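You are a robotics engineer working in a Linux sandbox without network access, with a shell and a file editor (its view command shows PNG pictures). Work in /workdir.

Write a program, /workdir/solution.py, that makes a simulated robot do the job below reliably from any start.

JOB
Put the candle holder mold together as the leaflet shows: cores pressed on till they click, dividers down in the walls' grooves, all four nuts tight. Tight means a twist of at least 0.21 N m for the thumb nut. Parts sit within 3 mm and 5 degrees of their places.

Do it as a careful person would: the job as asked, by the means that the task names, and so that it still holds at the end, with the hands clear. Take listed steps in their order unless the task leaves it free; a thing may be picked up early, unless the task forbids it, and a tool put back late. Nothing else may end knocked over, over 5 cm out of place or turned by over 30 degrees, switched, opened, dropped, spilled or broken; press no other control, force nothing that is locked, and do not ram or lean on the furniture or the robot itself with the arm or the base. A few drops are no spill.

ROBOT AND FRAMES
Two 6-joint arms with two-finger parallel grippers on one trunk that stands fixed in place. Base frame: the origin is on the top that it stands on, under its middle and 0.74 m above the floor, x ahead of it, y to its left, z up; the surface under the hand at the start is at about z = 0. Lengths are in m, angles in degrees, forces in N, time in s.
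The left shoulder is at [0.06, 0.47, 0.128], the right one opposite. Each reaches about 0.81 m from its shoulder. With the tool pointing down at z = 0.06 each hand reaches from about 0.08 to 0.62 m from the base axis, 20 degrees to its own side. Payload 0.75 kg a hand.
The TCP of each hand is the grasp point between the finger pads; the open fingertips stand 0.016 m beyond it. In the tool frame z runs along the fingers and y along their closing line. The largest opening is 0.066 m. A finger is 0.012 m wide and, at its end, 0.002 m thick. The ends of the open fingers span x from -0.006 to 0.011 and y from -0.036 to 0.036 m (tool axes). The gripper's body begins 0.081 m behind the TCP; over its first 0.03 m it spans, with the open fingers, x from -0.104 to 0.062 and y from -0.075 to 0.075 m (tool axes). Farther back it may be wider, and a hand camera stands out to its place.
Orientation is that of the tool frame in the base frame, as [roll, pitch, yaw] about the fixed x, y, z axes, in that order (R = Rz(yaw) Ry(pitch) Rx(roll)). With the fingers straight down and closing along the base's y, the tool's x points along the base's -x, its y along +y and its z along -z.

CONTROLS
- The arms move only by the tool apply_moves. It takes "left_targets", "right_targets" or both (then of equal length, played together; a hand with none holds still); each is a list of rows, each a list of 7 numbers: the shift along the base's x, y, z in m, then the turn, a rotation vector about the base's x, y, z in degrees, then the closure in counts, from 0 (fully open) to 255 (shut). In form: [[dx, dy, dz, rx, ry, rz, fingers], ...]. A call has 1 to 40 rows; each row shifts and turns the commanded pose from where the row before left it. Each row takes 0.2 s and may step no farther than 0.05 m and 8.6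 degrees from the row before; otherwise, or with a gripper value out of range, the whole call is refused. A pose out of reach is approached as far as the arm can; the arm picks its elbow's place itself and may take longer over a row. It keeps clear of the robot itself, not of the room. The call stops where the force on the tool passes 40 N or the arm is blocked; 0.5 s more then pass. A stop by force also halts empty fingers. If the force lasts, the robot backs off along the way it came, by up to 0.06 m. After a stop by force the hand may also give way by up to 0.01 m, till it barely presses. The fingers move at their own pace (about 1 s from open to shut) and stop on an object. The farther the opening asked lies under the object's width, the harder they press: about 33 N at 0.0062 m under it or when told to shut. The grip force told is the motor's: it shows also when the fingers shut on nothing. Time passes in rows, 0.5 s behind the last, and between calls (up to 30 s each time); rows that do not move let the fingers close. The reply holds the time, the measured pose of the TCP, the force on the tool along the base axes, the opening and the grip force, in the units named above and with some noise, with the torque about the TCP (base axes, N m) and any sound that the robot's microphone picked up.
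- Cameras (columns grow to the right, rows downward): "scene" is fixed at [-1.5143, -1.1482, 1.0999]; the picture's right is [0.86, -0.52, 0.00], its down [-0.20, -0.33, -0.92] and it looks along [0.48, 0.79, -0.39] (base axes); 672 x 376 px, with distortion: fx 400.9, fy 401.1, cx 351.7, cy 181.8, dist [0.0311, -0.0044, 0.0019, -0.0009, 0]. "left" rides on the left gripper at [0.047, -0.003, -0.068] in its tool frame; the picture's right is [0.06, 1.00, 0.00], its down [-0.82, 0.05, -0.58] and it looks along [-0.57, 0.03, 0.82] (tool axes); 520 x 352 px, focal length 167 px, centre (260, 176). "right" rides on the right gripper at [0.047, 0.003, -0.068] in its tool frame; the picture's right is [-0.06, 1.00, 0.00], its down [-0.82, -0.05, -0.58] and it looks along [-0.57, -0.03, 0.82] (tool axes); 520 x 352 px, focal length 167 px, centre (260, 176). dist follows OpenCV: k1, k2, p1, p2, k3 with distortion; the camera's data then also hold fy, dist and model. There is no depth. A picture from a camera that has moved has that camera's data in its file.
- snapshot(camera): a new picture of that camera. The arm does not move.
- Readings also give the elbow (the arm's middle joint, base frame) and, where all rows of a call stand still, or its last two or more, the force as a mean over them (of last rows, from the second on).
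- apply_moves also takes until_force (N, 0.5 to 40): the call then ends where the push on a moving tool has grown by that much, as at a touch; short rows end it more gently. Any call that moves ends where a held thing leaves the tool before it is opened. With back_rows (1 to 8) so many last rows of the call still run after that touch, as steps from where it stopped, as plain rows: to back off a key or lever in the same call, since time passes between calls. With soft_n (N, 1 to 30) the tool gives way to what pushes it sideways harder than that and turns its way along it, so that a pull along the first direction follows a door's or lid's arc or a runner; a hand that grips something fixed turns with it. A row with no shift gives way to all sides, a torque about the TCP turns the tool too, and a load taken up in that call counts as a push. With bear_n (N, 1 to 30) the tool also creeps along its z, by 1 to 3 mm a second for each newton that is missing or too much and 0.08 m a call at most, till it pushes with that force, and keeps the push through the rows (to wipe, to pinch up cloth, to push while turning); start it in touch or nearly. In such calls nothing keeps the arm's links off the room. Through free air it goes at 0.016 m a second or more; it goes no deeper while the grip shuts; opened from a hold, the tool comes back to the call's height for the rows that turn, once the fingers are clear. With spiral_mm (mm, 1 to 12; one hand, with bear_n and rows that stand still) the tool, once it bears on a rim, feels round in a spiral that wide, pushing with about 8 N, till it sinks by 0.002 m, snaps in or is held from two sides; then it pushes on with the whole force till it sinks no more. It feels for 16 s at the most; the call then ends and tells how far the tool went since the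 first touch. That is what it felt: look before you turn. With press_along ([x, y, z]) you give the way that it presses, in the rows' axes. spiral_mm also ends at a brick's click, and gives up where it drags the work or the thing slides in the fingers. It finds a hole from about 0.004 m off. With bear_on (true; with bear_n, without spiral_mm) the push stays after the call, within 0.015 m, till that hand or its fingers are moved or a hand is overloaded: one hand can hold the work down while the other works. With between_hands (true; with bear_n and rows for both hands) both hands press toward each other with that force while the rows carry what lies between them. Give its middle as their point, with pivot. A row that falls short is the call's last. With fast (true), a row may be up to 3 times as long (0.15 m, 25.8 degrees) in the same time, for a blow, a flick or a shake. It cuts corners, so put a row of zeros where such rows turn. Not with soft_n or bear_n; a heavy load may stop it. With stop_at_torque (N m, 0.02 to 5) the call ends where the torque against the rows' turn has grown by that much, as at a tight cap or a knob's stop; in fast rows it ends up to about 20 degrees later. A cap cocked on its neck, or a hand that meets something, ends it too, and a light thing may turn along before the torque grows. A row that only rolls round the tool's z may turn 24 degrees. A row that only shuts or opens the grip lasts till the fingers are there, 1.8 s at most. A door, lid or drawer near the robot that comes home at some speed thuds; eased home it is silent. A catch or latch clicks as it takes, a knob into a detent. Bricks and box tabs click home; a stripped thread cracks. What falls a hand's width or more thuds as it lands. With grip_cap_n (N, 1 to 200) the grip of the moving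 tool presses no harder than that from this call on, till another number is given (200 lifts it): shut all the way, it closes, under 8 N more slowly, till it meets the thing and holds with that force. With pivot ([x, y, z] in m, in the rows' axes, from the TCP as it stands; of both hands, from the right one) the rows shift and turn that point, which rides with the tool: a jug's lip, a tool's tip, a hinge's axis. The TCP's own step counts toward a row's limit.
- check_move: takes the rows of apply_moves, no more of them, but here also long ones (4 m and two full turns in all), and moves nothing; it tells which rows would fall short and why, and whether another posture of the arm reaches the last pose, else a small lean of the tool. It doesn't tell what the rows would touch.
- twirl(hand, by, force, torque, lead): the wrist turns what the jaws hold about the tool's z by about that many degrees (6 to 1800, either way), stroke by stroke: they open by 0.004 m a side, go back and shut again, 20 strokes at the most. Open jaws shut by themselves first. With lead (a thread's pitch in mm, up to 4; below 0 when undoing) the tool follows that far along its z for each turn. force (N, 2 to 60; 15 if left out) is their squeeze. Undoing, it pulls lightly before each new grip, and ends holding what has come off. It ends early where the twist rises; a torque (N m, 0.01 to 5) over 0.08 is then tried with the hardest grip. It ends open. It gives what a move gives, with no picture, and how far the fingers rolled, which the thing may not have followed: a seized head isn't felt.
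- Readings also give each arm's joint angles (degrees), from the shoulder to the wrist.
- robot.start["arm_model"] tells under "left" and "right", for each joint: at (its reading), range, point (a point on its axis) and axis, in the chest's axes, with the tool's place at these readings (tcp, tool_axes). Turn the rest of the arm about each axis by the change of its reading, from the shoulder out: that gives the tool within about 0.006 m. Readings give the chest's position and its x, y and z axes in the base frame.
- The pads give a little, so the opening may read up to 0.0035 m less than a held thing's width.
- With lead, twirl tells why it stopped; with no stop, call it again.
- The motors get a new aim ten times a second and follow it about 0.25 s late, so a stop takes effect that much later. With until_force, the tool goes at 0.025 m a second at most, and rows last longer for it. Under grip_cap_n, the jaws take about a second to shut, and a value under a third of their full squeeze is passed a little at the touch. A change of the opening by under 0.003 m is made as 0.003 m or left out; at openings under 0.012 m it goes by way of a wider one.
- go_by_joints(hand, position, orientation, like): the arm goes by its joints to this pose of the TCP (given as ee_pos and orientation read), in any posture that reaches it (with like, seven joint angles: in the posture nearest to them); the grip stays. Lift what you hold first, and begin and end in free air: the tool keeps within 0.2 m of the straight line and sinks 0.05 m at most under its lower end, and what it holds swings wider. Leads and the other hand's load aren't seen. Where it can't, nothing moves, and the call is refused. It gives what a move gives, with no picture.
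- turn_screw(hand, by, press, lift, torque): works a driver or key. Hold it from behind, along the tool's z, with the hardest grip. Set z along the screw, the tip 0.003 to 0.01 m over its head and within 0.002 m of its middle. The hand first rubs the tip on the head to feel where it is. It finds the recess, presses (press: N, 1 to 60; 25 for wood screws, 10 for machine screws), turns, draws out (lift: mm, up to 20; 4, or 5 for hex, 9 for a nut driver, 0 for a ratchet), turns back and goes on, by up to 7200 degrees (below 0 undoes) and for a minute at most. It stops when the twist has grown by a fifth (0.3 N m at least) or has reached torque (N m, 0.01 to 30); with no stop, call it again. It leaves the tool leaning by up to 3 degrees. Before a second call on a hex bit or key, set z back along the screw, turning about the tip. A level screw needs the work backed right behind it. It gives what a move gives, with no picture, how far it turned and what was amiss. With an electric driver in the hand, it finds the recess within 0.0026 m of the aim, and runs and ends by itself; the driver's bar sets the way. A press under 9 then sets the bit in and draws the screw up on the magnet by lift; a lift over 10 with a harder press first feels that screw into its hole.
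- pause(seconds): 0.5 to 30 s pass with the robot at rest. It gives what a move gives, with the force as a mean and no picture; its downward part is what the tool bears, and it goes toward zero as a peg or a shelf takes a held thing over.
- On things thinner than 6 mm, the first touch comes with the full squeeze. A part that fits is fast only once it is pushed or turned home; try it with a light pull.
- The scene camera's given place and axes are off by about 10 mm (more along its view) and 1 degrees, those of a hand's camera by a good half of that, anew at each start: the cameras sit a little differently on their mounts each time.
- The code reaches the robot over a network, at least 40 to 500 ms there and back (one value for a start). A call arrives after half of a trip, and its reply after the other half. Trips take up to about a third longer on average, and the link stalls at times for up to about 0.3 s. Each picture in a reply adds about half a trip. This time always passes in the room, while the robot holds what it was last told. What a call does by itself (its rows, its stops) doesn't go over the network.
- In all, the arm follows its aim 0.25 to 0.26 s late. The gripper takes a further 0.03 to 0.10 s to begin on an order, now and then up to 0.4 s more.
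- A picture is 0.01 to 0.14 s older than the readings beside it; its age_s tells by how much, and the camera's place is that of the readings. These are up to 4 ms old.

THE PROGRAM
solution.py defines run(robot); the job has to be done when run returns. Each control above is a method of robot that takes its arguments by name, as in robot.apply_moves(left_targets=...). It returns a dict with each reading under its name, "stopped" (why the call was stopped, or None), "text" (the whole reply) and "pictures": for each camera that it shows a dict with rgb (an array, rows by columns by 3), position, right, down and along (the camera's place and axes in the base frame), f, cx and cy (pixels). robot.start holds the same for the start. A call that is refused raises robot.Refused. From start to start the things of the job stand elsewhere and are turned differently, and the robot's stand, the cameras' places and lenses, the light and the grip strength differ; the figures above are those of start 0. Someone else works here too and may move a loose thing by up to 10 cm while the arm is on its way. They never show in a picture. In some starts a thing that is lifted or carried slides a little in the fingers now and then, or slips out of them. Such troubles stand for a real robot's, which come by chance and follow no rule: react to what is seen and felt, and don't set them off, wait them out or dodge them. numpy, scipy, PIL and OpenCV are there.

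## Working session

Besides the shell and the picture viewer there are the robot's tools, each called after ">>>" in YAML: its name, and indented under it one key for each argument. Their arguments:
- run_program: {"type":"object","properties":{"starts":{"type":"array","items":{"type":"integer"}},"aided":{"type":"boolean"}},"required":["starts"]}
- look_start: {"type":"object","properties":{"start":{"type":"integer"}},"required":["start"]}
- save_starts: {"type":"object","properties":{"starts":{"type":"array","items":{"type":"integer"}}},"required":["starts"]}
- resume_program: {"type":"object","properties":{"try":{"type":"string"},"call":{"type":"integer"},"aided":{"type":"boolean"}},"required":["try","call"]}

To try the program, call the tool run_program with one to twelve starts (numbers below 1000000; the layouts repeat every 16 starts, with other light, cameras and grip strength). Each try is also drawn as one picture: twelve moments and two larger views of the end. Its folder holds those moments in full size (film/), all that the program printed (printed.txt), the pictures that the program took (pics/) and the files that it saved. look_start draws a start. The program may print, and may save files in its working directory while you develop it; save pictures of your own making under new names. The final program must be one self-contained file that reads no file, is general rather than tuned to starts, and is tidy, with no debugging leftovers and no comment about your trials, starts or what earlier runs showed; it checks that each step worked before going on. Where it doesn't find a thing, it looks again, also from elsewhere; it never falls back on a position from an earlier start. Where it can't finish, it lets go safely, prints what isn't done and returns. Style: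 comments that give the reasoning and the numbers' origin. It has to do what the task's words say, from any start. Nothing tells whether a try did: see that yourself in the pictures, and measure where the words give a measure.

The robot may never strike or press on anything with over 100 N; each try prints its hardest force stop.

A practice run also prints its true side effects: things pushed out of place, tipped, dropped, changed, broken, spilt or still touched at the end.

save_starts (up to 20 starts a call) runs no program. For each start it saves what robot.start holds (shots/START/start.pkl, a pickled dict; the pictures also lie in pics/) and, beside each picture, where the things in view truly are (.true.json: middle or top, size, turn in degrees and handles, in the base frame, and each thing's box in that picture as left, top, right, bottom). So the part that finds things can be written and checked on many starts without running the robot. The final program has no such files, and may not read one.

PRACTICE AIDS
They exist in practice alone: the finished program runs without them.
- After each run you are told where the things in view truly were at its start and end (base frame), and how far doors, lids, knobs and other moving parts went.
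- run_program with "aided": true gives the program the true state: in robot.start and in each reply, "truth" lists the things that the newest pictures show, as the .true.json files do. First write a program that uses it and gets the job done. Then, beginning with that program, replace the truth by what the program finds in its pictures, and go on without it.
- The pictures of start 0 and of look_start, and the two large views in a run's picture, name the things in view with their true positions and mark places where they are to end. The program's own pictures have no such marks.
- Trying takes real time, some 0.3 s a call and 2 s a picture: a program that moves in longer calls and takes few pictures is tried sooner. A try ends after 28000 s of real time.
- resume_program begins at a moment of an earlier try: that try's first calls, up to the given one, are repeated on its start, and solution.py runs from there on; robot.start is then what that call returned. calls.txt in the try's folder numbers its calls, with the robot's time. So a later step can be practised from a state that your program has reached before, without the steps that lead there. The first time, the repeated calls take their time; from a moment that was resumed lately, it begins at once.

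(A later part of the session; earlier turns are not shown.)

```bash
cd /workdir && cat src/a_geometry.py src/b_parts.py
```

```text
"""Assemble the candle holder mold: three cores, two walls, four dividers, four nuts.

The arms read their own pose several degrees wrong, so the program first calibrates
joint offsets and hand cameras against the plate and the parts.  Every grasp and every
fit is then aimed by fitting the parts' edges in a fresh picture, and is checked by
sight and by feel before the next one begins.  Lengths are in m, angles in radians.
"""
import copy
import math

import cv2
import numpy as np

DEG = math.pi / 180
UP = np.array([0.0, 0.0, 1.0])
TOOL_DOWN = np.diag([-1.0, 1.0, -1.0])


class Trouble(Exception):
    """A step went wrong; the caller looks again and tries anew."""


# --------------------------------------------------------------------------- poses

def turn(vector):
    return cv2.Rodrigues(np.asarray(vector, float))[0]


def turn_vector(rotation):
    return cv2.Rodrigues(np.ascontiguousarray(rotation))[0].ravel()


def frame(rotation=np.eye(3), position=(0, 0, 0)):
    pose = np.eye(4)
    pose[:3, :3], pose[:3, 3] = rotation, position
    return pose


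def upright(x, y, z=0.0, yaw=0.0):
    return frame(turn(yaw * UP), (x, y, z))


def raised(pose, height):
    return upright(0, 0, height) @ pose


def inverse(pose):
    return frame(pose[:3, :3].T, -pose[:3, :3].T @ pose[:3, 3])


def carry(pose, points):
    return np.asarray(points) @ pose[:3, :3].T + pose[:3, 3]


def nudge(pose, step):
    """The pose shifted by step[:3] and turned by step[3:], both in its own axes."""
    return pose @ frame(turn(step[3:]), step[:3])


def step_between(start, end):
    change = inverse(start) @ end
    return np.r_[change[:3, 3], turn_vector(change[:3, :3])]


def adjoint(pose):
    """Maps a small step in the pose's own axes to the same motion in its parent's."""
    rotation, matrix = pose[:3, :3], np.zeros((6, 6))
    matrix[:3, :3] = matrix[3:, 3:] = rotation
    matrix[:3, 3:] = np.cross(pose[:3, 3], rotation.T).T
    return matrix


def spread(shift, lift, tilt, yaw):
    """Covariance of a pose from its standard deviations."""
    return np.diag(np.square([shift, shift, lift, tilt, tilt, yaw]))


def yaw_of(pose):
    return math.atan2(pose[1, 0], pose[0, 0])


def tilt_of(pose):
    return math.acos(min(1.0, abs(pose[2, 2])))


def wrap(angle):
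    return (angle + math.pi) % (2 * math.pi) - math.pi


def gap(a, b):
    """Level distance between two poses."""
    return math.hypot(*(a[:2, 3] - b[:2, 3]))


# ---------------------------------------------------------------------- kinematics

# Link lengths and joint ranges as robot.start["arm_model"] gives them.
UPPER_ARM = np.array([0.0596, 0.0, 0.3])
FOREARM, HAND = 0.3, 0.1997
JOINT_LOW = np.array([-175, -104, 2, -175, -105, -175]) * DEG
JOINT_HIGH = np.array([175, 70, 178, 175, 126, 175]) * DEG


class Chain:
    """Kinematics of one arm; the two differ only in the sense of their z joints."""

    def __init__(self, side):
        self.sense = 1 if side == "right" else -1
        self.shoulder = np.array([0.06, -0.47 * self.sense, 0.128])

    def forward(self, joints):
        """The tool's pose, and each joint's motion as a small step about the base."""
        roll, pitch = self.sense * UP, np.array([0.0, 1.0, 0.0])
        links = ((roll, 0 * UP), (pitch, UPPER_ARM), (pitch, FOREARM * UP),
                 (roll, 0 * UP), (pitch, 0 * UP), (roll, HAND * UP))
        point, rotation, points, axes = self.shoulder, np.eye(3), [], []
        for (axis, link), angle in zip(links, joints):
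            points.append(point)
            axes.append(rotation @ axis)
            rotation = rotation @ turn(axis * angle)
            point = point + rotation @ link
        return frame(rotation, point), np.c_[np.cross(points, axes), axes].T

    def wrist(self, pose):
        return pose[:3, 3] - HAND * pose[:3, 2] - self.shoulder

    def joints_for(self, pose):
        """Elbow-up joint angles for a tool pose (the stretched arm if it is too far)."""
        wrist = self.wrist(pose)
        azimuth, out = math.atan2(wrist[1], wrist[0]), math.hypot(wrist[0], wrist[1])
        upper, crook = math.hypot(*UPPER_ARM), math.atan2(UPPER_ARM[0], UPPER_ARM[2])
        cosine = (wrist @ wrist - upper ** 2 - FOREARM ** 2) / (2 * upper * FOREARM)
        bend = math.acos(max(-1.0, min(1.0, cosine)))
        lift = math.atan2(out, wrist[2]) - math.atan2(FOREARM * math.sin(bend),
                                                      upper + FOREARM * math.cos(bend))
        rest = (turn(azimuth * UP) @ turn([0, lift + bend, 0])).T @ pose[:3, :3]
        return np.array([self.sense * azimuth, lift - crook, bend + crook,
                         self.sense * math.atan2(rest[1, 2], rest[0, 2]),
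                         math.acos(max(-1.0, min(1.0, rest[2, 2]))),
                         self.sense * math.atan2(rest[2, 1], -rest[2, 0])])


# --------------------------------------------------------------------------- parts

# Sizes measured from hand camera pictures.  A part's frame lies in the middle of its
# underside with x along its length; a wall's grooves face its +y.
SIZE = {"plate": (0.290, 0.124, 0.0155), "core": (0.040, 0.040, 0.018),
        "wall": (0.280, 0.022, 0.040), "divider": (0.071, 0.006, 0.040),
        "nut": (0.028, 0.028, 0.014)}
COUNT = {"plate": 1, "core": 3, "wall": 2, "divider": 4, "nut": 4}
ROUND = ("core", "nut")
PLATE_TOP = 0.0165   # its rim, which SIZE gives, is chamfered
PIN_X, PIN_RADIUS, PIN_TOP = (-0.069, 0.0, 0.069), 0.0028, 0.0248
STUD_X, STUD_Y, STUD_RADIUS, STUD_TOP = 0.124, 0.0425, 0.004, 0.075
THREAD_TOP, THREAD_PITCH = 0.070, 0.00125
GROOVE_X, GROOVE_WIDTH, GROOVE_DEPTH = (-0.1035, -0.0345, 0.0345, 0.1035), 0.0075, 0.005
WALL_HOLE, NUT_HOLE = 0.0044, 0.004   # radii
CORE_CHAMFER = 0.002
RACK_FLOOR = 0.006

# Colour weights whose sum falls from a part to whatever lies around it, scaled so that
# a fall of 1 per pixel is the faintest that still counts as an edge.  A fourth number of 1
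# marks a crease between two faces, of which the hand's shadow can make either the darker.
CONTRAST = {"plate": np.array([-1, -1, -1, 0]) / 30, "pin": np.array([1, 1, 1, 0]) / 24,
            "finger": np.array([-1, -1, -1, 0]) / 18, "core": np.array([1, -2, 1, 0]) / 16,
            "nut": np.array([1, 0, -1, 0]) / 10, "wall": np.array([0, 0.3, 0.7, 0]) / 8,
            "divider": np.array([-1, 0, 1, 0]) / 12, "nut foot": np.array([0.3, 0, -1, 0]) / 8,
            "nut hole": np.array([1, 0.5, -1, 0]) / 12, "crease": np.array([1, 1, 1, 18]) / 18}


def line(start, end, outward, count, contrast):
    """Samples of a straight edge: rows of point, tangent, outward way, colour weights."""
    start, along = np.array(start, float), np.subtract(end, start)
    points = start + (np.arange(count)[:, None] + 0.5) / count * along
    rest = np.r_[along / np.linalg.norm(along), outward, CONTRAST[contrast]]
    return np.c_[points, np.tile(rest, (count, 1))]


def ring(centre, radius, count, contrast, hole=False):
    angles = np.arange(count) * 2 * math.pi / count
    radial = np.c_[np.cos(angles), np.sin(angles), np.zeros(count)]
    return np.c_[centre + radius * radial, np.cross(UP, radial), -radial if hole else radial,
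                 np.tile(CONTRAST[contrast], (count, 1))]


def facing(edges, eye):
    """Which edges border a side face that is turned toward the eye."""
    return np.sum((eye - edges[:, :3]) * edges[:, 6:9], axis=1) > 0


def box_rim(kind, z, counts, contrast):
    x, y = SIZE[kind][0] / 2, SIZE[kind][1] / 2
    return np.concatenate(
        [line((-x, s * y, z), (x, s * y, z), (0, s, 0), counts[0], contrast) for s in (-1, 1)]
        + [line((s * x, -y, z), (s * x, y, z), (s, 0, 0), counts[1], contrast) for s in (-1, 1)])


def outline(top, foot, eye):
    """A prism's outline: the top rim on the far side, the foot rim on the near side."""
    return np.r_[top[~facing(top, eye)], foot[facing(foot, eye)]]


def plate_edges(eye):
    rims = [box_rim("plate", z, (48, 20), "plate") for z in (SIZE["plate"][2], 0)]
    pins = [ring((x, 0, PIN_TOP), PIN_RADIUS, 8, "pin") for x in PIN_X]
    return np.concatenate([outline(*rims, eye)] + pins)


def core_edges(eye):
    radius, height = SIZE["core"][0] / 2, SIZE["core"][2]
    top = ring((0, 0, height), radius - CORE_CHAMFER, 48, "core")
    shoulder = ring((0, 0, height - CORE_CHAMFER), radius, 48, "core")
    near = facing(shoulder, eye)
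    chamfer_seen = np.sum((eye - top[:, :3]) * (top[:, 6:9] + UP), axis=1) > 0
    shoulder[near, 9:] = CONTRAST["crease"]
    foot = ring((0, 0, 0), radius, 24, "core")
    return np.r_[top[~chamfer_seen], shoulder[chamfer_seen], foot[facing(foot, eye)]]


def nut_edges(eye):
    radius, height = SIZE["nut"][0] / 2, SIZE["nut"][2]
    top, foot = ring((0, 0, height), radius, 32, "nut"), ring((0, 0, 0), radius, 16, "nut foot")
    top[facing(top, eye), 9:] = CONTRAST["crease"]
    hole = ring((0, 0, height), NUT_HOLE, 16, "nut hole", hole=True)
    return np.r_[top, foot[facing(foot, eye)], hole]


def wall_edges(_eye):
    """The top face only: it is the brightest thing around, and shows holes and grooves."""
    side, height, half = SIZE["wall"][1] / 2, SIZE["wall"][2], GROOVE_WIDTH / 2
    rim = box_rim("wall", height, (56, 5), "wall")
    cut = (rim[:, 1] > side - 1e-6) & (np.abs(rim[:, :1] - GROOVE_X).min(axis=1) < half + 0.001)
    edges = [rim[~cut]]
    edges += [ring((s * STUD_X, 0, height), WALL_HOLE, 12, "wall", hole=True) for s in (-1, 1)]
    floor = side - GROOVE_DEPTH
    for x in GROOVE_X:
        edges.append(line((x - half / 2, floor, height), (x + half / 2, floor, height),
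                          (0, 1, 0), 2, "wall"))
        edges += [line((x + s * half, floor + 0.001, height), (x + s * half, side - 0.0005, height),
                       (-s, 0, 0), 3, "wall") for s in (-1, 1)]
    return np.concatenate(edges)


def divider_edges(eye, foot=False):
    """The outline, by default without the lower half, which the rack or the walls hide."""
    x, y, height = SIZE["divider"][0] / 2, SIZE["divider"][1] / 2, SIZE["divider"][2]
    rim = box_rim("divider", height, (24, 5), "divider")
    rim[facing(rim, eye), 9:] = CONTRAST["crease"]
    edges = [rim]
    for sx in (-1, 1):
        for sy in (-1, 1):
            end_seen, side_seen = sx * eye[0] > x, sy * eye[1] > y
            if end_seen != side_seen:
                edges.append(line((sx * x, sy * y, height), (sx * x, sy * y, 0 if foot else height / 2),
                                  (0, sy, 0) if end_seen else (sx, 0, 0), 6, "divider"))
    if foot:
        low = box_rim("divider", 0, (12, 5), "divider")
        edges.append(low[facing(low, eye)])
    return np.concatenate(edges)


EDGES = {"plate": plate_edges, "core": core_edges, "nut": nut_edges, "wall": wall_edges,
         "divider": divider_edges}


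class Part:
    """A part on the table.  The plate has the fitted parts as riders, each with its seat."""

    def __init__(self, kind, pose):
        self.kind, self.pose, self.size = kind, pose, np.array(SIZE[kind])
        self.floor = pose[2, 3]   # the height of what it stands on
        self.seat, self.riders = np.eye(4), []

    def put(self, pose):
        self.pose = pose
        for rider in self.riders:
            rider.pose = pose @ rider.seat

    def level_pose(self):
        return upright(*self.pose[:2, 3], self.floor, yaw_of(self.pose))

    def edges(self, eye):
        if self.kind == "divider" and self.pose[2, 3] > 2 * PLATE_TOP:
            return divider_edges(eye, foot=True)
        return EDGES[self.kind](eye)

    def solids(self):
        """What the part fills: the pose of the middle, the half sizes, and whether it is round."""
        solids = [(self.pose @ upright(0, 0, self.size[2] / 2), self.size / 2, self.kind in ROUND)]
        if self.kind == "plate":
            half = np.array([STUD_RADIUS, STUD_RADIUS, STUD_TOP / 2])
            solids += [(self.pose @ upright(i * STUD_X, j * STUD_Y, STUD_TOP / 2), half, True)
                       for i in (-1, 1) for j in (-1, 1)]
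        return solids


def solids_of(parts, but=None):
    return [solid for part in parts if part is not but for solid in part.solids()]


# The fingers in the tool frame, measured from the hand cameras' own pictures.
FULL_OPENING, TIP_Z, TIP_X = 0.066, 0.016, (-0.00114, 0.00843)


def finger_edges(opening):
    edges = []
    for s in (-1, 1):
        inner, outer = np.array([TIP_X[0], s * opening / 2, TIP_Z]), np.array(
            [TIP_X[1], s * (opening / 2 + 0.00235), TIP_Z])
        up_inner, up_outer = np.array([-0.366, s * 0.103, -1]), np.array([0.204, s * 0.429, -1])
        edges += [line(inner + 0.003 * up_inner, inner + 0.05 * up_inner, (0, -s, 0), 24, "finger"),
                  line(outer + 0.003 * up_outer, outer + 0.028 * up_outer, (0, s, 0), 14, "finger"),
                  line(inner + [0.002, 0, 0], inner + [0.007, 0, 0], (0, -s, 0), 5, "finger")]
    return np.concatenate(edges)


def finger_outline(opening, s):
    """A polygon that covers one finger as the hand's camera sees it."""
    corners = np.array([(-0.0232, 0.006, -0.044), (-0.0012, 0, 0.016), (0.0084, 0, 0.016),
                        (0.0084, 0.0024, 0.016), (0.0175, 0.0196, -0.024), (0.0175, 0.2, -0.024),
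                        (-0.02, 0.2, -0.07), (-0.03, 0.008, -0.07)])
    return (corners + [0, opening / 2, 0]) * [1, s, 1]
```

```bash
cd /workdir && cat src/c_vision.py
```

```text
# -------------------------------------------------------------------------- vision

TABLE_COLOUR = np.array([170.0, 150.0, 116.0])   # pictures are balanced to this paper colour
EDGE_NOISE = 0.4                                  # px
EDGE_BIAS = 0.18                                  # px; blur spreads light toward the dark side


class View:
    """One hand camera picture with the pose that the robot reported for it."""

    def __init__(self, arm, picture, opening):
        self.arm, self.opening, self.raw = arm, opening, picture["rgb"]
        self.focal = picture["f"]
        self.centre = np.array([picture["cx"], picture["cy"]]) - 0.5   # pixels count from their middle
        axes = np.array([picture["right"], picture["down"], picture["along"]]).T
        self.reported = frame(turn(turn_vector(axes)), picture["position"])
        self.update()

    def update(self):
        """Work out the true poses and the fingers' mask from the arm's present calibration."""
        arm = self.arm
        self.joints = arm.joints_for(arm.reading_behind(self.reported))
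        self.tool, self.motions = arm.forward(self.joints + arm.offsets)
        self.camera = self.tool @ arm.mount
        mask = np.zeros(self.raw.shape[:2], np.uint8)
        for s in (-1, 1):
            corners = self.project(carry(inverse(arm.mount), finger_outline(self.opening, s)))
            cv2.fillPoly(mask, [np.round(corners).astype(np.int32)], 1)
        self.fingers = cv2.dilate(mask, np.ones((2 * arm.mask_margin + 1,) * 2, np.uint8))

    def colours(self, pixels):
        """Balanced colours at an array of fractional pixel positions."""
        pixels = np.float32(pixels).reshape(len(pixels), -1, 2)
        values = cv2.remap(np.float32(self.raw), pixels, None, cv2.INTER_LINEAR,
                           borderMode=cv2.BORDER_REPLICATE)
        return values * self.arm.balance

    def project(self, points):
        return points[:, :2] / np.maximum(points[:, 2:], 1e-3) * self.focal + self.centre

    def shows(self, pixels, behind_fingers=False):
        height, width = self.fingers.shape
        column, row = np.moveaxis(np.round(np.clip(pixels, -1, 1e4)).astype(int), -1, 0)
        inside = (column >= 1) & (column < width - 1) & (row >= 1) & (row < height - 1)
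        if behind_fingers:
            return inside
        return inside & (self.fingers[row * inside, column * inside] == 0)

    def hidden(self, points, solids):
        """Which points (camera axes) lie behind one of the solids, grown by 1 mm."""
        hidden = np.zeros(len(points), bool)
        for pose, half, _ in solids:
            local = inverse(pose) @ self.camera
            rays = points @ local[:3, :3].T + 1e-12
            ends = (np.array([-1, 1])[:, None, None] * (half + 0.001) - local[:3, 3]) / rays
            enter, leave = ends.min(axis=0).max(axis=1), ends.max(axis=0).min(axis=1)
            hidden |= (enter < leave) & (enter < 0.985) & (leave > 0)
        return hidden


class Sighting:
    """Where a model's edges truly run in a view, sought across each edge within `reach` px."""

    def __init__(self, view, edges, local, reach, solids=(), on_fingers=False):
        self.view = view
        points = carry(local, edges[:, :3])
        pixels = view.project(points)
        tangent, outward = (view.project(points + 1e-4 * edges[:, i:i + 3] @ local[:3, :3].T) - pixels
                            for i in (3, 6))
        normals = tangent[:, ::-1] * [1, -1] / (np.linalg.norm(tangent, axis=1)[:, None] + 1e-12)
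        normals *= np.sign(np.sum(normals * outward, axis=1))[:, None]
        seen = (points[:, 2] > 0.02) & view.shows(pixels, on_fingers) & ~view.hidden(points, solids)
        self.expected = int(seen.sum())
        edges, pixels, normals = edges[seen], pixels[seen], normals[seen]
        found, offsets = self.search(edges[:, 9:], pixels, normals, reach, on_fingers)
        self.points, self.normals = edges[found, :3], normals[found]
        self.pixels = (pixels + offsets[:, None] * normals)[found]

    def search(self, contrast, pixels, normals, reach, on_fingers):
        if not len(pixels):
            return np.zeros(0, bool), np.zeros(0)
        steps = np.arange(-reach - 1.5, reach + 1.6, 0.5)
        path = pixels[:, None] + steps[:, None] * normals[:, None]
        colours = self.view.colours(path)
        profile = np.sum(colours * contrast[:, None, :3], axis=2)
        clear = self.view.shows(path, on_fingers)
        fall = (profile[:, :-4] - profile[:, 4:]) / 2 * (clear[:, :-4] & clear[:, 4:])
        fall = np.where(contrast[:, 3:] > 0, np.abs(fall), fall)
        steps, rows = steps[2:-2], np.arange(len(pixels))
        # The strongest peak wins, with a mild preference for one near the expected place.
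        peaks = (fall[:, 1:-1] >= fall[:, :-2]) & (fall[:, 1:-1] > fall[:, 2:])
        best = 1 + np.argmax(peaks * fall[:, 1:-1] / (1 + (steps[1:-1] / reach) ** 2), axis=1)
        before, top, after = (fall[rows, best + i] for i in (-1, 0, 1))
        found = peaks[rows, best - 1] & (top > 1) & (before > 0) & (after > 0)
        offsets = steps[best] + 0.25 * (before - after) / np.minimum(before - 2 * top + after, -1e-6)
        inner, outer = (colours[rows, best + i].mean(axis=1) + 1 for i in (0, 4))
        return found, offsets - EDGE_BIAS * np.tanh(2 * np.log(inner / outer))

    def misses(self, local):
        """Distances (px) from the model's edges to those found, and their slopes for a step of it."""
        points, normals = carry(local, self.points), self.normals
        depth = np.maximum(points[:, 2:], 1e-3)
        misses = np.sum((self.view.project(points) - self.pixels) * normals, axis=1)
        slope = np.c_[normals, -np.sum(normals * points[:, :2], axis=1)[:, None] / depth]
        slope = slope * self.view.focal / depth @ local[:3, :3]
        return misses, np.c_[slope, np.cross(self.points, slope)]


def edge_weights(misses, scale):
    return 1 / (scale * (1 + (misses / (2 * scale)) ** 2)) ** 2


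def sight(view, part, pose, reach, around=(), member=None):
    """The edges of a part at this pose, or of one of its riders, in the part's own frame."""
    local = inverse(view.camera) @ pose
    seat = member.seat if member in part.riders else np.eye(4)
    edges = (member or part).edges(inverse(local @ seat)[:3, 3])
    edges[:, :9] = (edges[:, :9].reshape(-1, 3) @ seat[:3, :3].T).reshape(-1, 9)
    edges[:, :3] += seat[:3, 3]
    return Sighting(view, edges, local, reach, solids_of(around, but=member or part))


class Fit:
    """The pose of a part that best explains its edges in some views, given a first guess.

    The parts `around` may hide it; `members` are those of it and its riders that count."""

    def __init__(self, part, views, guess, covariance, reaches, around=(), members=None):
        prior, pose = np.linalg.inv(covariance), guess
        for reach in reaches:
            sightings = [sight(view, part, pose, reach, around, member)
                         for view in views for member in members or [part]]
            for round_ in range(1, 6):
                scale = max(EDGE_NOISE, reach / round_ ** 2)
                information, pull, self.matched = prior.copy(), prior @ step_between(guess, pose), 0
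                for sighting in sightings:
                    misses, slopes = sighting.misses(inverse(sighting.view.camera) @ pose)
                    weighted = slopes.T * edge_weights(misses, scale)
                    information += weighted @ slopes
                    pull += weighted @ misses
                    self.matched += int(np.sum(np.abs(misses) < 0.9))
                pose = nudge(pose, -np.linalg.solve(information, pull))
        self.pose, self.covariance = pose, np.linalg.inv(information)
        self.expected = sum(sighting.expected for sighting in sightings)
        self.share = self.matched / max(self.expected, 1)

    def good(self, least=14, share=0.6):
        return self.matched >= least and self.share >= share


def camera_doubt(view, pose, shift, angle):
    """What doubt about the camera's pose means for the pose of a thing that it sees."""
    lever = adjoint(inverse(pose) @ view.camera)
    return lever @ spread(shift, shift, angle, angle) @ lever.T


def colour_mask(view, kind):
    """Pixels with a kind's colour; the limits lie between the parts' and the paint spots'."""
    red, green, blue = np.moveaxis(cv2.blur(view.raw, (2, 2)) * view.arm.balance + 1, -1, 0)
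    grey = (blue > 0.86 * red) & (blue < 1.35 * red) & (np.abs(red + blue - 2 * green) < 0.2 * green)
    if kind in ROUND:
        red = np.where(view.raw[..., 0] > 248, 1.25 * red, red)   # their lit tops overexpose
    if kind == "core":
        return (red > 1.55 * green) & (blue > 1.05 * green) & (red > 60)
    if kind == "nut":
        return (red > 1.3 * green) & (blue < 0.63 * green) & (red > 80)
    if kind == "divider":
        return (red < 0.8 * green) & (blue > 1.25 * green) & (blue > 60)
    if kind == "wall":
        return grey & (green > 185)
    if kind == "plate":
        return (blue > 0.86 * red) & (red < 1.3 * green) & (blue < 1.4 * green) & (green < 105)
    return grey


# The map of the table: all that either arm can reach, in 2 mm cells (rows along x).
CELL, MAP_CORNER, MAP_SHAPE = 0.002, np.array([-0.06, -0.66]), (400, 660)


def from_above(views, kind, height, doubt=1.0):
    """Evidence (-1..1, 0 where unseen) that a kind's colour lies in each cell at this height.

    Only what truly lies at that height falls on the same cell in every view, so a view
    that speaks against a cell counts `doubt` times as much as one that speaks for it."""
    cells = np.moveaxis(np.indices(MAP_SHAPE), 0, -1).reshape(-1, 2) * CELL + MAP_CORNER
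    points = np.c_[cells, np.full(len(cells), height)]
    votes, weights = np.zeros(len(cells)), np.zeros(len(cells))
    for view in views:
        local = carry(inverse(view.camera), points)
        pixels, distance = view.project(local), np.linalg.norm(local, axis=1)
        steep = (view.camera[2, 3] - height) / distance
        seen = (local[:, 2] > 0.02) & (steep > 0.35) & view.shows(pixels)
        column, row = np.round(pixels[seen]).astype(int).T
        weight = steep[seen] / distance[seen]
        votes[seen] += weight * np.where(colour_mask(view, kind)[row, column], 1, -doubt)
        weights[seen] += weight
    return np.float32(np.clip(votes / (weights + 1e-9), -1, 1).reshape(MAP_SHAPE))


def stencil(size, yaw, round_):
    """Weights that score 1 where evidence fills a part's top and is absent just around it."""
    band = 0.008
    radius = int(math.hypot(size[0] / 2 + band, size[1] / 2 + band) / CELL) + 1
    x, y = np.mgrid[-radius:radius + 1, -radius:radius + 1] * CELL
    along, across = x * math.cos(yaw) + y * math.sin(yaw), y * math.cos(yaw) - x * math.sin(yaw)
    outside = (np.hypot(x, y) - size[0] / 2 if round_ else
               np.maximum(np.abs(along) - size[0] / 2, np.abs(across) - size[1] / 2))
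    inner, around = outside <= 0, (outside > 0.001) & (outside <= band)
    return np.float32(inner / inner.sum() - around / around.sum()) / 2


def best_matches(evidence, size, round_, count, least=0.3):
    """The places (x, y, yaw) where a top face of this size fits the evidence best."""
    yaws = [0.0] if round_ else np.arange(0, 180, 3) * DEG
    score, best_yaw = np.full(MAP_SHAPE, -1, np.float32), np.zeros(MAP_SHAPE)
    for yaw in yaws:
        layer = cv2.filter2D(evidence, -1, stencil(size, yaw, round_), borderType=cv2.BORDER_CONSTANT)
        best_yaw[layer > score] = yaw
        score = np.maximum(score, layer)
    matches = []
    while len(matches) < count and score.max() > least:
        cell = np.unravel_index(np.argmax(score), MAP_SHAPE)
        matches.append((*(np.array(cell) * CELL + MAP_CORNER), best_yaw[cell]))
        blot = (cell[::-1], (max(size[1], 0.03) * 1.6 / CELL, size[0] * 1.6 / CELL), -best_yaw[cell] / DEG)
        cv2.ellipse(score, tuple(np.float64(item).tolist() for item in blot), -1, -1)
    return matches


def face_grooves(wall, views):
    """Turn the wall's frame so that +y is the side whose top edge has the dark notches."""
    inset = SIZE["wall"][1] / 2 - GROOVE_DEPTH / 2
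    darker = []
    for view in views:
        for x in GROOVE_X:
            spots = [(x + dx, s * inset, SIZE["wall"][2]) for s in (1, -1) for dx in (0, -0.01, 0.01)]
            local = carry(inverse(view.camera) @ wall.pose, spots)
            pixels = view.project(local)
            if view.shows(pixels).all() and local[0, 2] > 0.02:
                light = view.colours(pixels).mean(axis=(1, 2)).reshape(2, 3)
                notch = light[:, 1:].mean(axis=1) - light[:, 0]
                darker.append((notch[0] - notch[1]) / local[0, 2])
    if sum(darker) < 0:
        wall.pose = wall.pose @ upright(0, 0, 0, math.pi)


def detect(kind, views, around=(), floor=0.0):
    """All parts of a kind that stand upright on `floor` in these views, the surest first."""
    evidence = from_above(views, kind, floor + SIZE[kind][2], 1 if kind == "plate" else 3)
    found = []
    for x, y, yaw in best_matches(evidence, SIZE[kind], kind in ROUND, COUNT[kind] + 3):
        part = Part(kind, upright(x, y, floor, yaw))
        covariance = spread(0.01, 0.002, 0.2 * DEG, 3 * DEG)
        fit = Fit(part, views, part.pose, covariance, (5, 3, 2), around)
        if fit.good(share=0.55) and all(gap(fit.pose, other.pose) > 0.015 for _, other in found):
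            part.pose = fit.pose
            if kind == "wall":
                face_grooves(part, views)
            found.append((fit.share, part))
    return [part for _, part in sorted(found, key=lambda item: -item[0])]


# --------------------------------------------------------------------- calibration

# Expected sizes of the joints' offsets, and of a camera's shift and turn on its mount.
OFFSET_SPREAD = np.array([1.0, 0.4, 0.4, 2.5, 2.5, 2.5]) * DEG
MOUNT_SPREAD = np.r_[[0.006] * 3, [0.7 * DEG] * 3]


def adjust(arms, sightings, parts, reach):
    """Least squares over both arms' joint offsets and camera mounts and the parts' places.

    `sightings` pairs each Sighting with its part, or with None for the hand's own fingers."""
    level = [0, 1, 5]   # a standing part can only shift in x and y and turn about z
    first = {thing: 12 * i for i, thing in enumerate(arms)}
    first.update({part: 12 * len(arms) + 3 * i for i, part in enumerate(parts)})
    spreads = np.r_[np.tile(np.r_[OFFSET_SPREAD, MOUNT_SPREAD], len(arms)),
                    np.tile([0.02, 0.02, 0.2], len(parts))]
    for round_ in range(1, 6):
        state = np.concatenate([np.r_[arm.offsets, step_between(arm.nominal_mount, arm.mount)]
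                                for arm in arms] + [np.zeros(3 * len(parts))])
        information, pull = np.diag(spreads ** -2.0), state / spreads ** 2
        for sighting, part in sightings:
            view, arm = sighting.view, sighting.view.arm
            tool, motions = arm.forward(view.joints + arm.offsets)
            local = inverse(tool @ arm.mount) @ part.pose if part else inverse(arm.mount)
            misses, slopes = sighting.misses(local)
            columns = np.zeros((len(misses), len(spreads)))
            columns[:, first[arm] + 6:first[arm] + 12] = -slopes @ adjoint(inverse(local))
            if part:
                columns[:, first[arm]:first[arm] + 6] = -slopes @ adjoint(inverse(part.pose)) @ motions
                columns[:, first[part]:first[part] + 3] = slopes[:, level]
            weighted = columns.T * edge_weights(misses, max(EDGE_NOISE, reach / round_ ** 2))
            information += weighted @ columns
            pull += weighted @ misses
        change = -np.linalg.solve(information, pull)
        for arm in arms:
            arm.offsets = arm.offsets + change[first[arm]:first[arm] + 6]
            arm.mount = nudge(arm.mount, change[first[arm] + 6:first[arm] + 12])
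        for part in parts:
            part.pose = part.pose @ upright(*np.insert(change[first[part]:first[part] + 3], 2, 0))


def finger_sightings(views, reach):
    return [(Sighting(view, finger_edges(view.opening), inverse(view.arm.mount), reach, on_fingers=True),
             None) for view in views]


def refine_calibration(arms, views, parts, reaches):
    for reach in reaches:
        sightings = finger_sightings(views, reach) + [
            (sight(view, part, part.pose, reach, parts), part) for view in views for part in parts]
        adjust(arms, sightings, parts, reach)
        for view in views:
            view.update()
```

```bash
cd /workdir && cat src/d_arm.py src/g_bench.py
```

```text
# ------------------------------------------------------------------------- the arms

# Each joint is a spring with friction, as step tests of the joints show: it stays put while
# it lies within HOLD of where the spring wants it, and trails by DRAG while it moves.
HOLD = np.array([0.35, 0.80, 0.60, 0.30, 0.35, 0.40]) * DEG
DRAG = np.array([0.22, 0.55, 0.37, 0.08, 0.08, 0.15]) * DEG
STIFFNESS = np.array([200.0, 200.0, 200.0, 40.0, 40.0, 40.0])   # N m / rad
# The longest distance from shoulder to wrist is 0.606 m; sag and friction need the rest.
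WRIST_REACH = 0.594


def lean_and_yaw(rotation):
    """Split a tool's orientation into its lean from straight down and its turn about z."""
    axis = np.cross(-UP, rotation[:, 2])
    sine = np.linalg.norm(axis)
    lean = axis / (sine + 1e-12) * math.atan2(sine, -rotation[2, 2])
    return lean, yaw_of(turn(-lean) @ rotation @ TOOL_DOWN)


def tool_pose(position, yaw, pitch=0.0):
    """The tool with its camera looking toward `yaw`, the fingers pitched that way by `pitch`."""
    return frame(turn(yaw * UP) @ turn([0, -pitch, 0]) @ TOOL_DOWN, position)


def pose_in(reply, side):
    roll, pitch, yaw = np.radians(reply[side + "_orientation"])
    return frame(turn(yaw * UP) @ turn([0, pitch, 0]) @ turn([roll, 0, 0]), reply[side + "_ee_pos"])


class Arm(Chain):
    """One arm with its camera.  Poses outside this class are true ones, not readings."""

    def __init__(self, robot, side):
        super().__init__(side)
        self.robot, self.side = robot, side
        self.offsets, self.closure, self.snaps = np.zeros(6), 0, 0
        self.balance, self.mask_margin, self.pairs = np.ones(3), 16, []
        self.note(robot.start)
        self.drag = DRAG
        self.rest = self.joints   # the readings at which the joints' springs would be slack
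        self.nominal_mount = self.mount = np.eye(4)
        self.shift = np.zeros(3)
        self.pairs.append((self.reading, View(self, robot.start["pictures"][side], 0).reported))
        self.relate_camera()
        self.mount = self.nominal_mount

    def note(self, reply):
        self.reply, self.reading = reply, pose_in(reply, self.side)
        self.joints = self.joints_for(self.reading)
        self.opening = reply[self.side + "_gripper_width"]
        self.force = np.array(reply[self.side + "_force"])  # DEV
        self.snaps += "snap" in reply["text"]
        return reply

    @property
    def tool(self):
        return self.forward(self.joints + self.offsets)[0]

    def relate_camera(self):
        """The reported camera rides on the reported tool, plus a small fixed shift in the base."""
        slopes = np.concatenate([np.c_[tool[:3, :3], np.eye(3)] for tool, _ in self.pairs]
                                + [np.c_[np.zeros((3, 3)), 0.2 * np.eye(3)]])
        spans = np.concatenate([camera[:3, 3] - tool[:3, 3] for tool, camera in self.pairs] + [np.zeros(3)])
        place, self.shift = np.split(np.linalg.lstsq(slopes, spans, rcond=None)[0], 2)
        rotation = np.mean([tool[:3, :3].T @ camera[:3, :3] for tool, camera in self.pairs], axis=0)
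        self.nominal_mount = frame(turn(turn_vector(rotation)), place)

    def reading_behind(self, camera):
        return upright(*-self.shift) @ camera @ inverse(self.nominal_mount)

    def look(self):
        view = View(self, self.robot.snapshot(camera=self.side)["pictures"][self.side], self.opening)
        self.pairs.append((self.reading, view.reported))
        return view

    def reaches(self, pose, roll_margin=12 * DEG):
        joints = self.joints_for(pose) - self.offsets
        margin = np.r_[[4 * DEG] * 5, roll_margin]
        return (np.all(joints > JOINT_LOW + margin) and np.all(joints < JOINT_HIGH - margin)
                and joints[4] > 20 * DEG and np.linalg.norm(self.wrist(pose)) < WRIST_REACH)

    def path(self, goal, step):
        """Poses on a straight line to the goal; the hand turns the way that its last joint allows."""
        start = self.tool
        (lean, yaw), (end_lean, end_yaw) = lean_and_yaw(start[:3, :3]), lean_and_yaw(goal[:3, :3])
        change = self.sense * (self.joints_for(goal) - self.joints - self.offsets)
        rough = change[0] - change[5]
        swing = rough + wrap(end_yaw - yaw - rough)
        shift = goal[:3, 3] - start[:3, 3]
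        angle = math.hypot(swing, np.linalg.norm(end_lean - lean))
        count = math.ceil(max(np.linalg.norm(shift) / step, angle / (6 * DEG), 1))
        # Rows at both ends are shorter, which spares a held part the jolt.
        shares = np.cumsum([0.5] + [1] * (count - 1) + [0.5]) / count if count > 1 else [1.0]
        return [frame(turn(lean + s * (end_lean - lean)) @ turn((yaw + s * swing) * UP) @ TOOL_DOWN,
                      start[:3, 3] + s * shift) for s in shares]

    def aim(self, rest):
        """The commanded pose under which gravity lets the arm hang at these joint readings."""
        elbow = UPPER_ARM[0] * math.cos(rest[1]) + UPPER_ARM[2] * math.sin(rest[1])
        forearm = FOREARM * math.sin(rest[1] + rest[2])
        # Degrees of sag per m of lever, fitted to commands and readings.
        sag = np.array([0, 1.5 * forearm + 4.0 * elbow, 2.4 * forearm, 0, 0, 0]) * DEG
        return self.forward(rest - sag)[0]

    def drive(self, rests, **options):
        """Play one row for each of these rest points."""
        for first in range(0, len(rests), 40):
            batch = rests[first:first + 40]
            aims = [self.aim(rest) for rest in [self.rest, *batch]]
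            rows = [np.r_[b[:3, 3] - a[:3, 3], turn_vector(b[:3, :3] @ a[:3, :3].T) / DEG].tolist()
                    + [self.closure] for a, b in zip(aims, aims[1:])]
            self.note(self.robot.apply_moves(**{self.side + "_targets": rows}, **options))
            self.rest = batch[-1]
            if self.reply["stopped"]:
                self.rest = self.joints
                if "stop_at_torque" not in options or "torque" not in self.reply["stopped"]:
                    raise Trouble(f"the {self.side} arm stopped: {self.reply['stopped']}")
                return

    def track(self, goals, step):
        """Joint readings along straight lines through the goals."""
        start = self.joints
        track = [start]
        for goal in goals:
            track += [self.joints_for(pose) - self.offsets for pose in self.path(goal, step)]
            self.joints = track[-1]
        self.joints = start
        return track

    def move(self, *goals, step=0.03, touching=False):
        """Go to the goals in turn, leading each joint by its drag.

        The lead is taken back at the end, so that the arm does not creep on."""
        track = self.track(goals, step)
        rests, lead = [], np.zeros(6)
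        for before, joints in zip(track, track[1:]):
            lead = np.clip(lead + 4 * (joints - before), -self.drag, self.drag)
            rests.append(joints + lead)
        self.drive(rests + [rests[-1]] * 2 + [track[-1]])
        if not touching:
            # Where a sliding joint came to rest tells how far off its spring and drag are reckoned.
            slid = np.abs(track[-1] - track[max(0, len(track) - 5)]) > 0.3 * DEG
            miss = slid * np.clip(self.joints - track[-1], -HOLD, HOLD)
            self.drag = np.clip(self.drag - 0.12 * miss * np.sign(lead), DRAG / 2, HOLD)
            self.rest = self.joints + np.clip(self.rest + 0.7 * miss - self.joints, -HOLD, HOLD)

    def error(self, goal):
        return goal[:3, 3] - self.tool[:3, 3]

    def press(self, force, point=(0, 0, 0)):
        """Let the joints' springs push a point of the tool downward from where it is."""
        tool, motions = self.forward(self.joints + self.offsets)
        rise = motions[2] + np.cross(motions[3:].T, carry(tool, point))[:, 2]
        rest = self.joints - force * rise / STIFFNESS
        self.drive(list(np.linspace(self.rest, rest, 4)[1:]) + [rest] * 2)

    def set_opening(self, opening, **options):
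        self.closure = int(round(255 * (1 - np.clip(opening / FULL_OPENING, 0, 1))))
        self.drive([self.rest], **options)


# ----------------------------------------------------------- keeping track of things

class Bench:
    """The arms, and what is known of the things on the table."""

    def __init__(self, robot):
        self.arms = [Arm(robot, side) for side in ("left", "right")]
        self.plate, self.loose, self.leaflet, self.rack = None, [], [], []
        self.busy = None   # the arm that is out of its parking place

    @property
    def parts(self):
        return [self.plate, *self.plate.riders, *self.loose]

    def fitted(self, *kinds):
        return [rider for rider in self.plate.riders if rider.kind in kinds]

    def obstacles(self, but=None, clutter=False):
        solids = FIXTURES + self.leaflet + self.rack + solids_of(self.parts, but)
        if clutter:
            # Clear cups, hard to see and 0.11 m high, may stand beyond the farthest part.
            edge = max([0.525] + [part.pose[0, 3] + 0.06 for part in self.loose])
            solids.append((upright(edge + 0.2, 0, 0.05), np.array([0.2, 0.7, 0.06]), False))
        return Obstacles(solids)

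    def travel(self, arm, goal, load=None):
        """Take the hand to a pose over the top of everything, once the other hand has made way."""
        if self.busy is not arm:
            self.park()
        self.busy, points = arm, hand_points(FULL_OPENING)
        if load:
            points = np.r_[points, carry(inverse(arm.tool) @ load.pose, part_points(load))]
        arm.move(*route(arm, goal, points, self.obstacles(but=load)))

    def park(self):
        if self.busy:
            self.travel(self.busy, park_pose(self.busy))
        self.busy = None

    def calibrate(self):
        """Find the cameras on the hands, the joints' offsets, and everything on the table."""
        views = []
        for arm in self.arms:
            arm.move(park_pose(arm))
        for arm in self.arms:
            own = survey(arm)
            balance_colours(arm, own)
            find_mount(arm, own)
            views += own
        self.plate = rough_plate(views)
        for arm in self.arms:
            views += calibration_views(arm, self.plate)
            on_mount = step_between(arm.nominal_mount, arm.mount)
            arm.relate_camera()
            arm.mount = nudge(arm.nominal_mount, on_mount)
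        for view in views:
            view.update()
        calibrate_on_plate(self.arms, views, self.plate)
        self.find_loose(views)
        refine_calibration(self.arms, views, self.parts, (3, 2))
        self.leaflet = find_leaflet(views)

    def find_loose(self, views):
        self.loose = []
        for kind in ("wall", "core", "nut", "divider"):
            found = []
            for floor in (RACK_FLOOR, 0.0) if kind == "divider" else (0.0,):
                found += [part for part in detect(kind, views, self.parts, floor)
                          if all(gap(part.pose, other.pose) > 0.015 for other in found + self.fitted(kind))
                          and abs(part.pose[2, 3] - floor) < 0.003]
            for part in found[:COUNT[kind] - len(self.fitted(kind))]:
                part.put(part.level_pose())
                self.loose.append(part)
        # The rack is a block 0.018 m high with a slot every 0.036 m.
        self.rack += [(part.pose @ upright(0, 0, 0.003), np.array([0.031, 0.018, 0.009]), False)
                      for part in self.loose if part.floor == RACK_FLOOR]
        log('loose', [(p.kind, (p.pose[:3, 3] * 1e3).round().tolist()) for p in self.loose])  # DEV

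    def find_mold(self, views):
        """Try the plate where it was, where its colour is, and under any wall that stands that high."""
        before, guesses = self.plate.level_pose(), []
        evidence = from_above(views, "plate", PLATE_TOP)
        guesses += [upright(x, y, 0, yaw) for x, y, yaw in best_matches(evidence, SIZE["plate"], False, 1, 0.1)]
        for wall in detect("wall", views, floor=PLATE_TOP) if self.fitted("wall") else ():
            guesses.append(wall.level_pose() @ inverse(SEATS["wall"][0]))
        fits = []
        for guess in [before] + guesses:
            if guess[:3, 0] @ before[:3, 0] < 0:
                guess = guess @ upright(0, 0, 0, math.pi)
            self.plate.put(guess)
            fits.append(Fit(self.plate, views, guess, spread(0.01, 0.001, 0.1 * DEG, 3 * DEG), (8, 4, 2),
                            self.plate.riders, [self.plate] + self.fitted("core", "wall")))
        best = max(fits, key=lambda fit: fit.matched)
        self.plate.put(best.pose if best.good(100, 0.5) else before)
        log('find_mold', [(f.matched, f.expected) for f in fits], best.pose[:2, 3] * 1e3)  # DEV

    def take_stock(self):
        """Look over the whole table anew, after something was not where it should be."""
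        self.park()
        views = [view for arm in self.arms for view in survey(arm)]
        self.find_mold(views)
        self.find_loose(views)

    def locate(self, view, part, shift=0.004, members=None):
        """Correct a standing part's place by a near view, in which it is known to about `shift`."""
        if part is self.plate and not members:
            members = [part] + self.fitted("core", "wall")
        guess = part.level_pose()
        covariance = (spread(shift, 0.0005, 0.05 * DEG, shift / 0.2)
                      + camera_doubt(view, guess, 0.0005, 0.15 * DEG))
        fit = Fit(part, [view], guess, covariance, (10, 5, 3, 2) if shift > 0.002 else (4, 3, 2),
                  self.parts, members)
        log_fit('locate', part, guess, fit)  # DEV
        if fit.good():
            part.put(fit.pose)
        return fit
```

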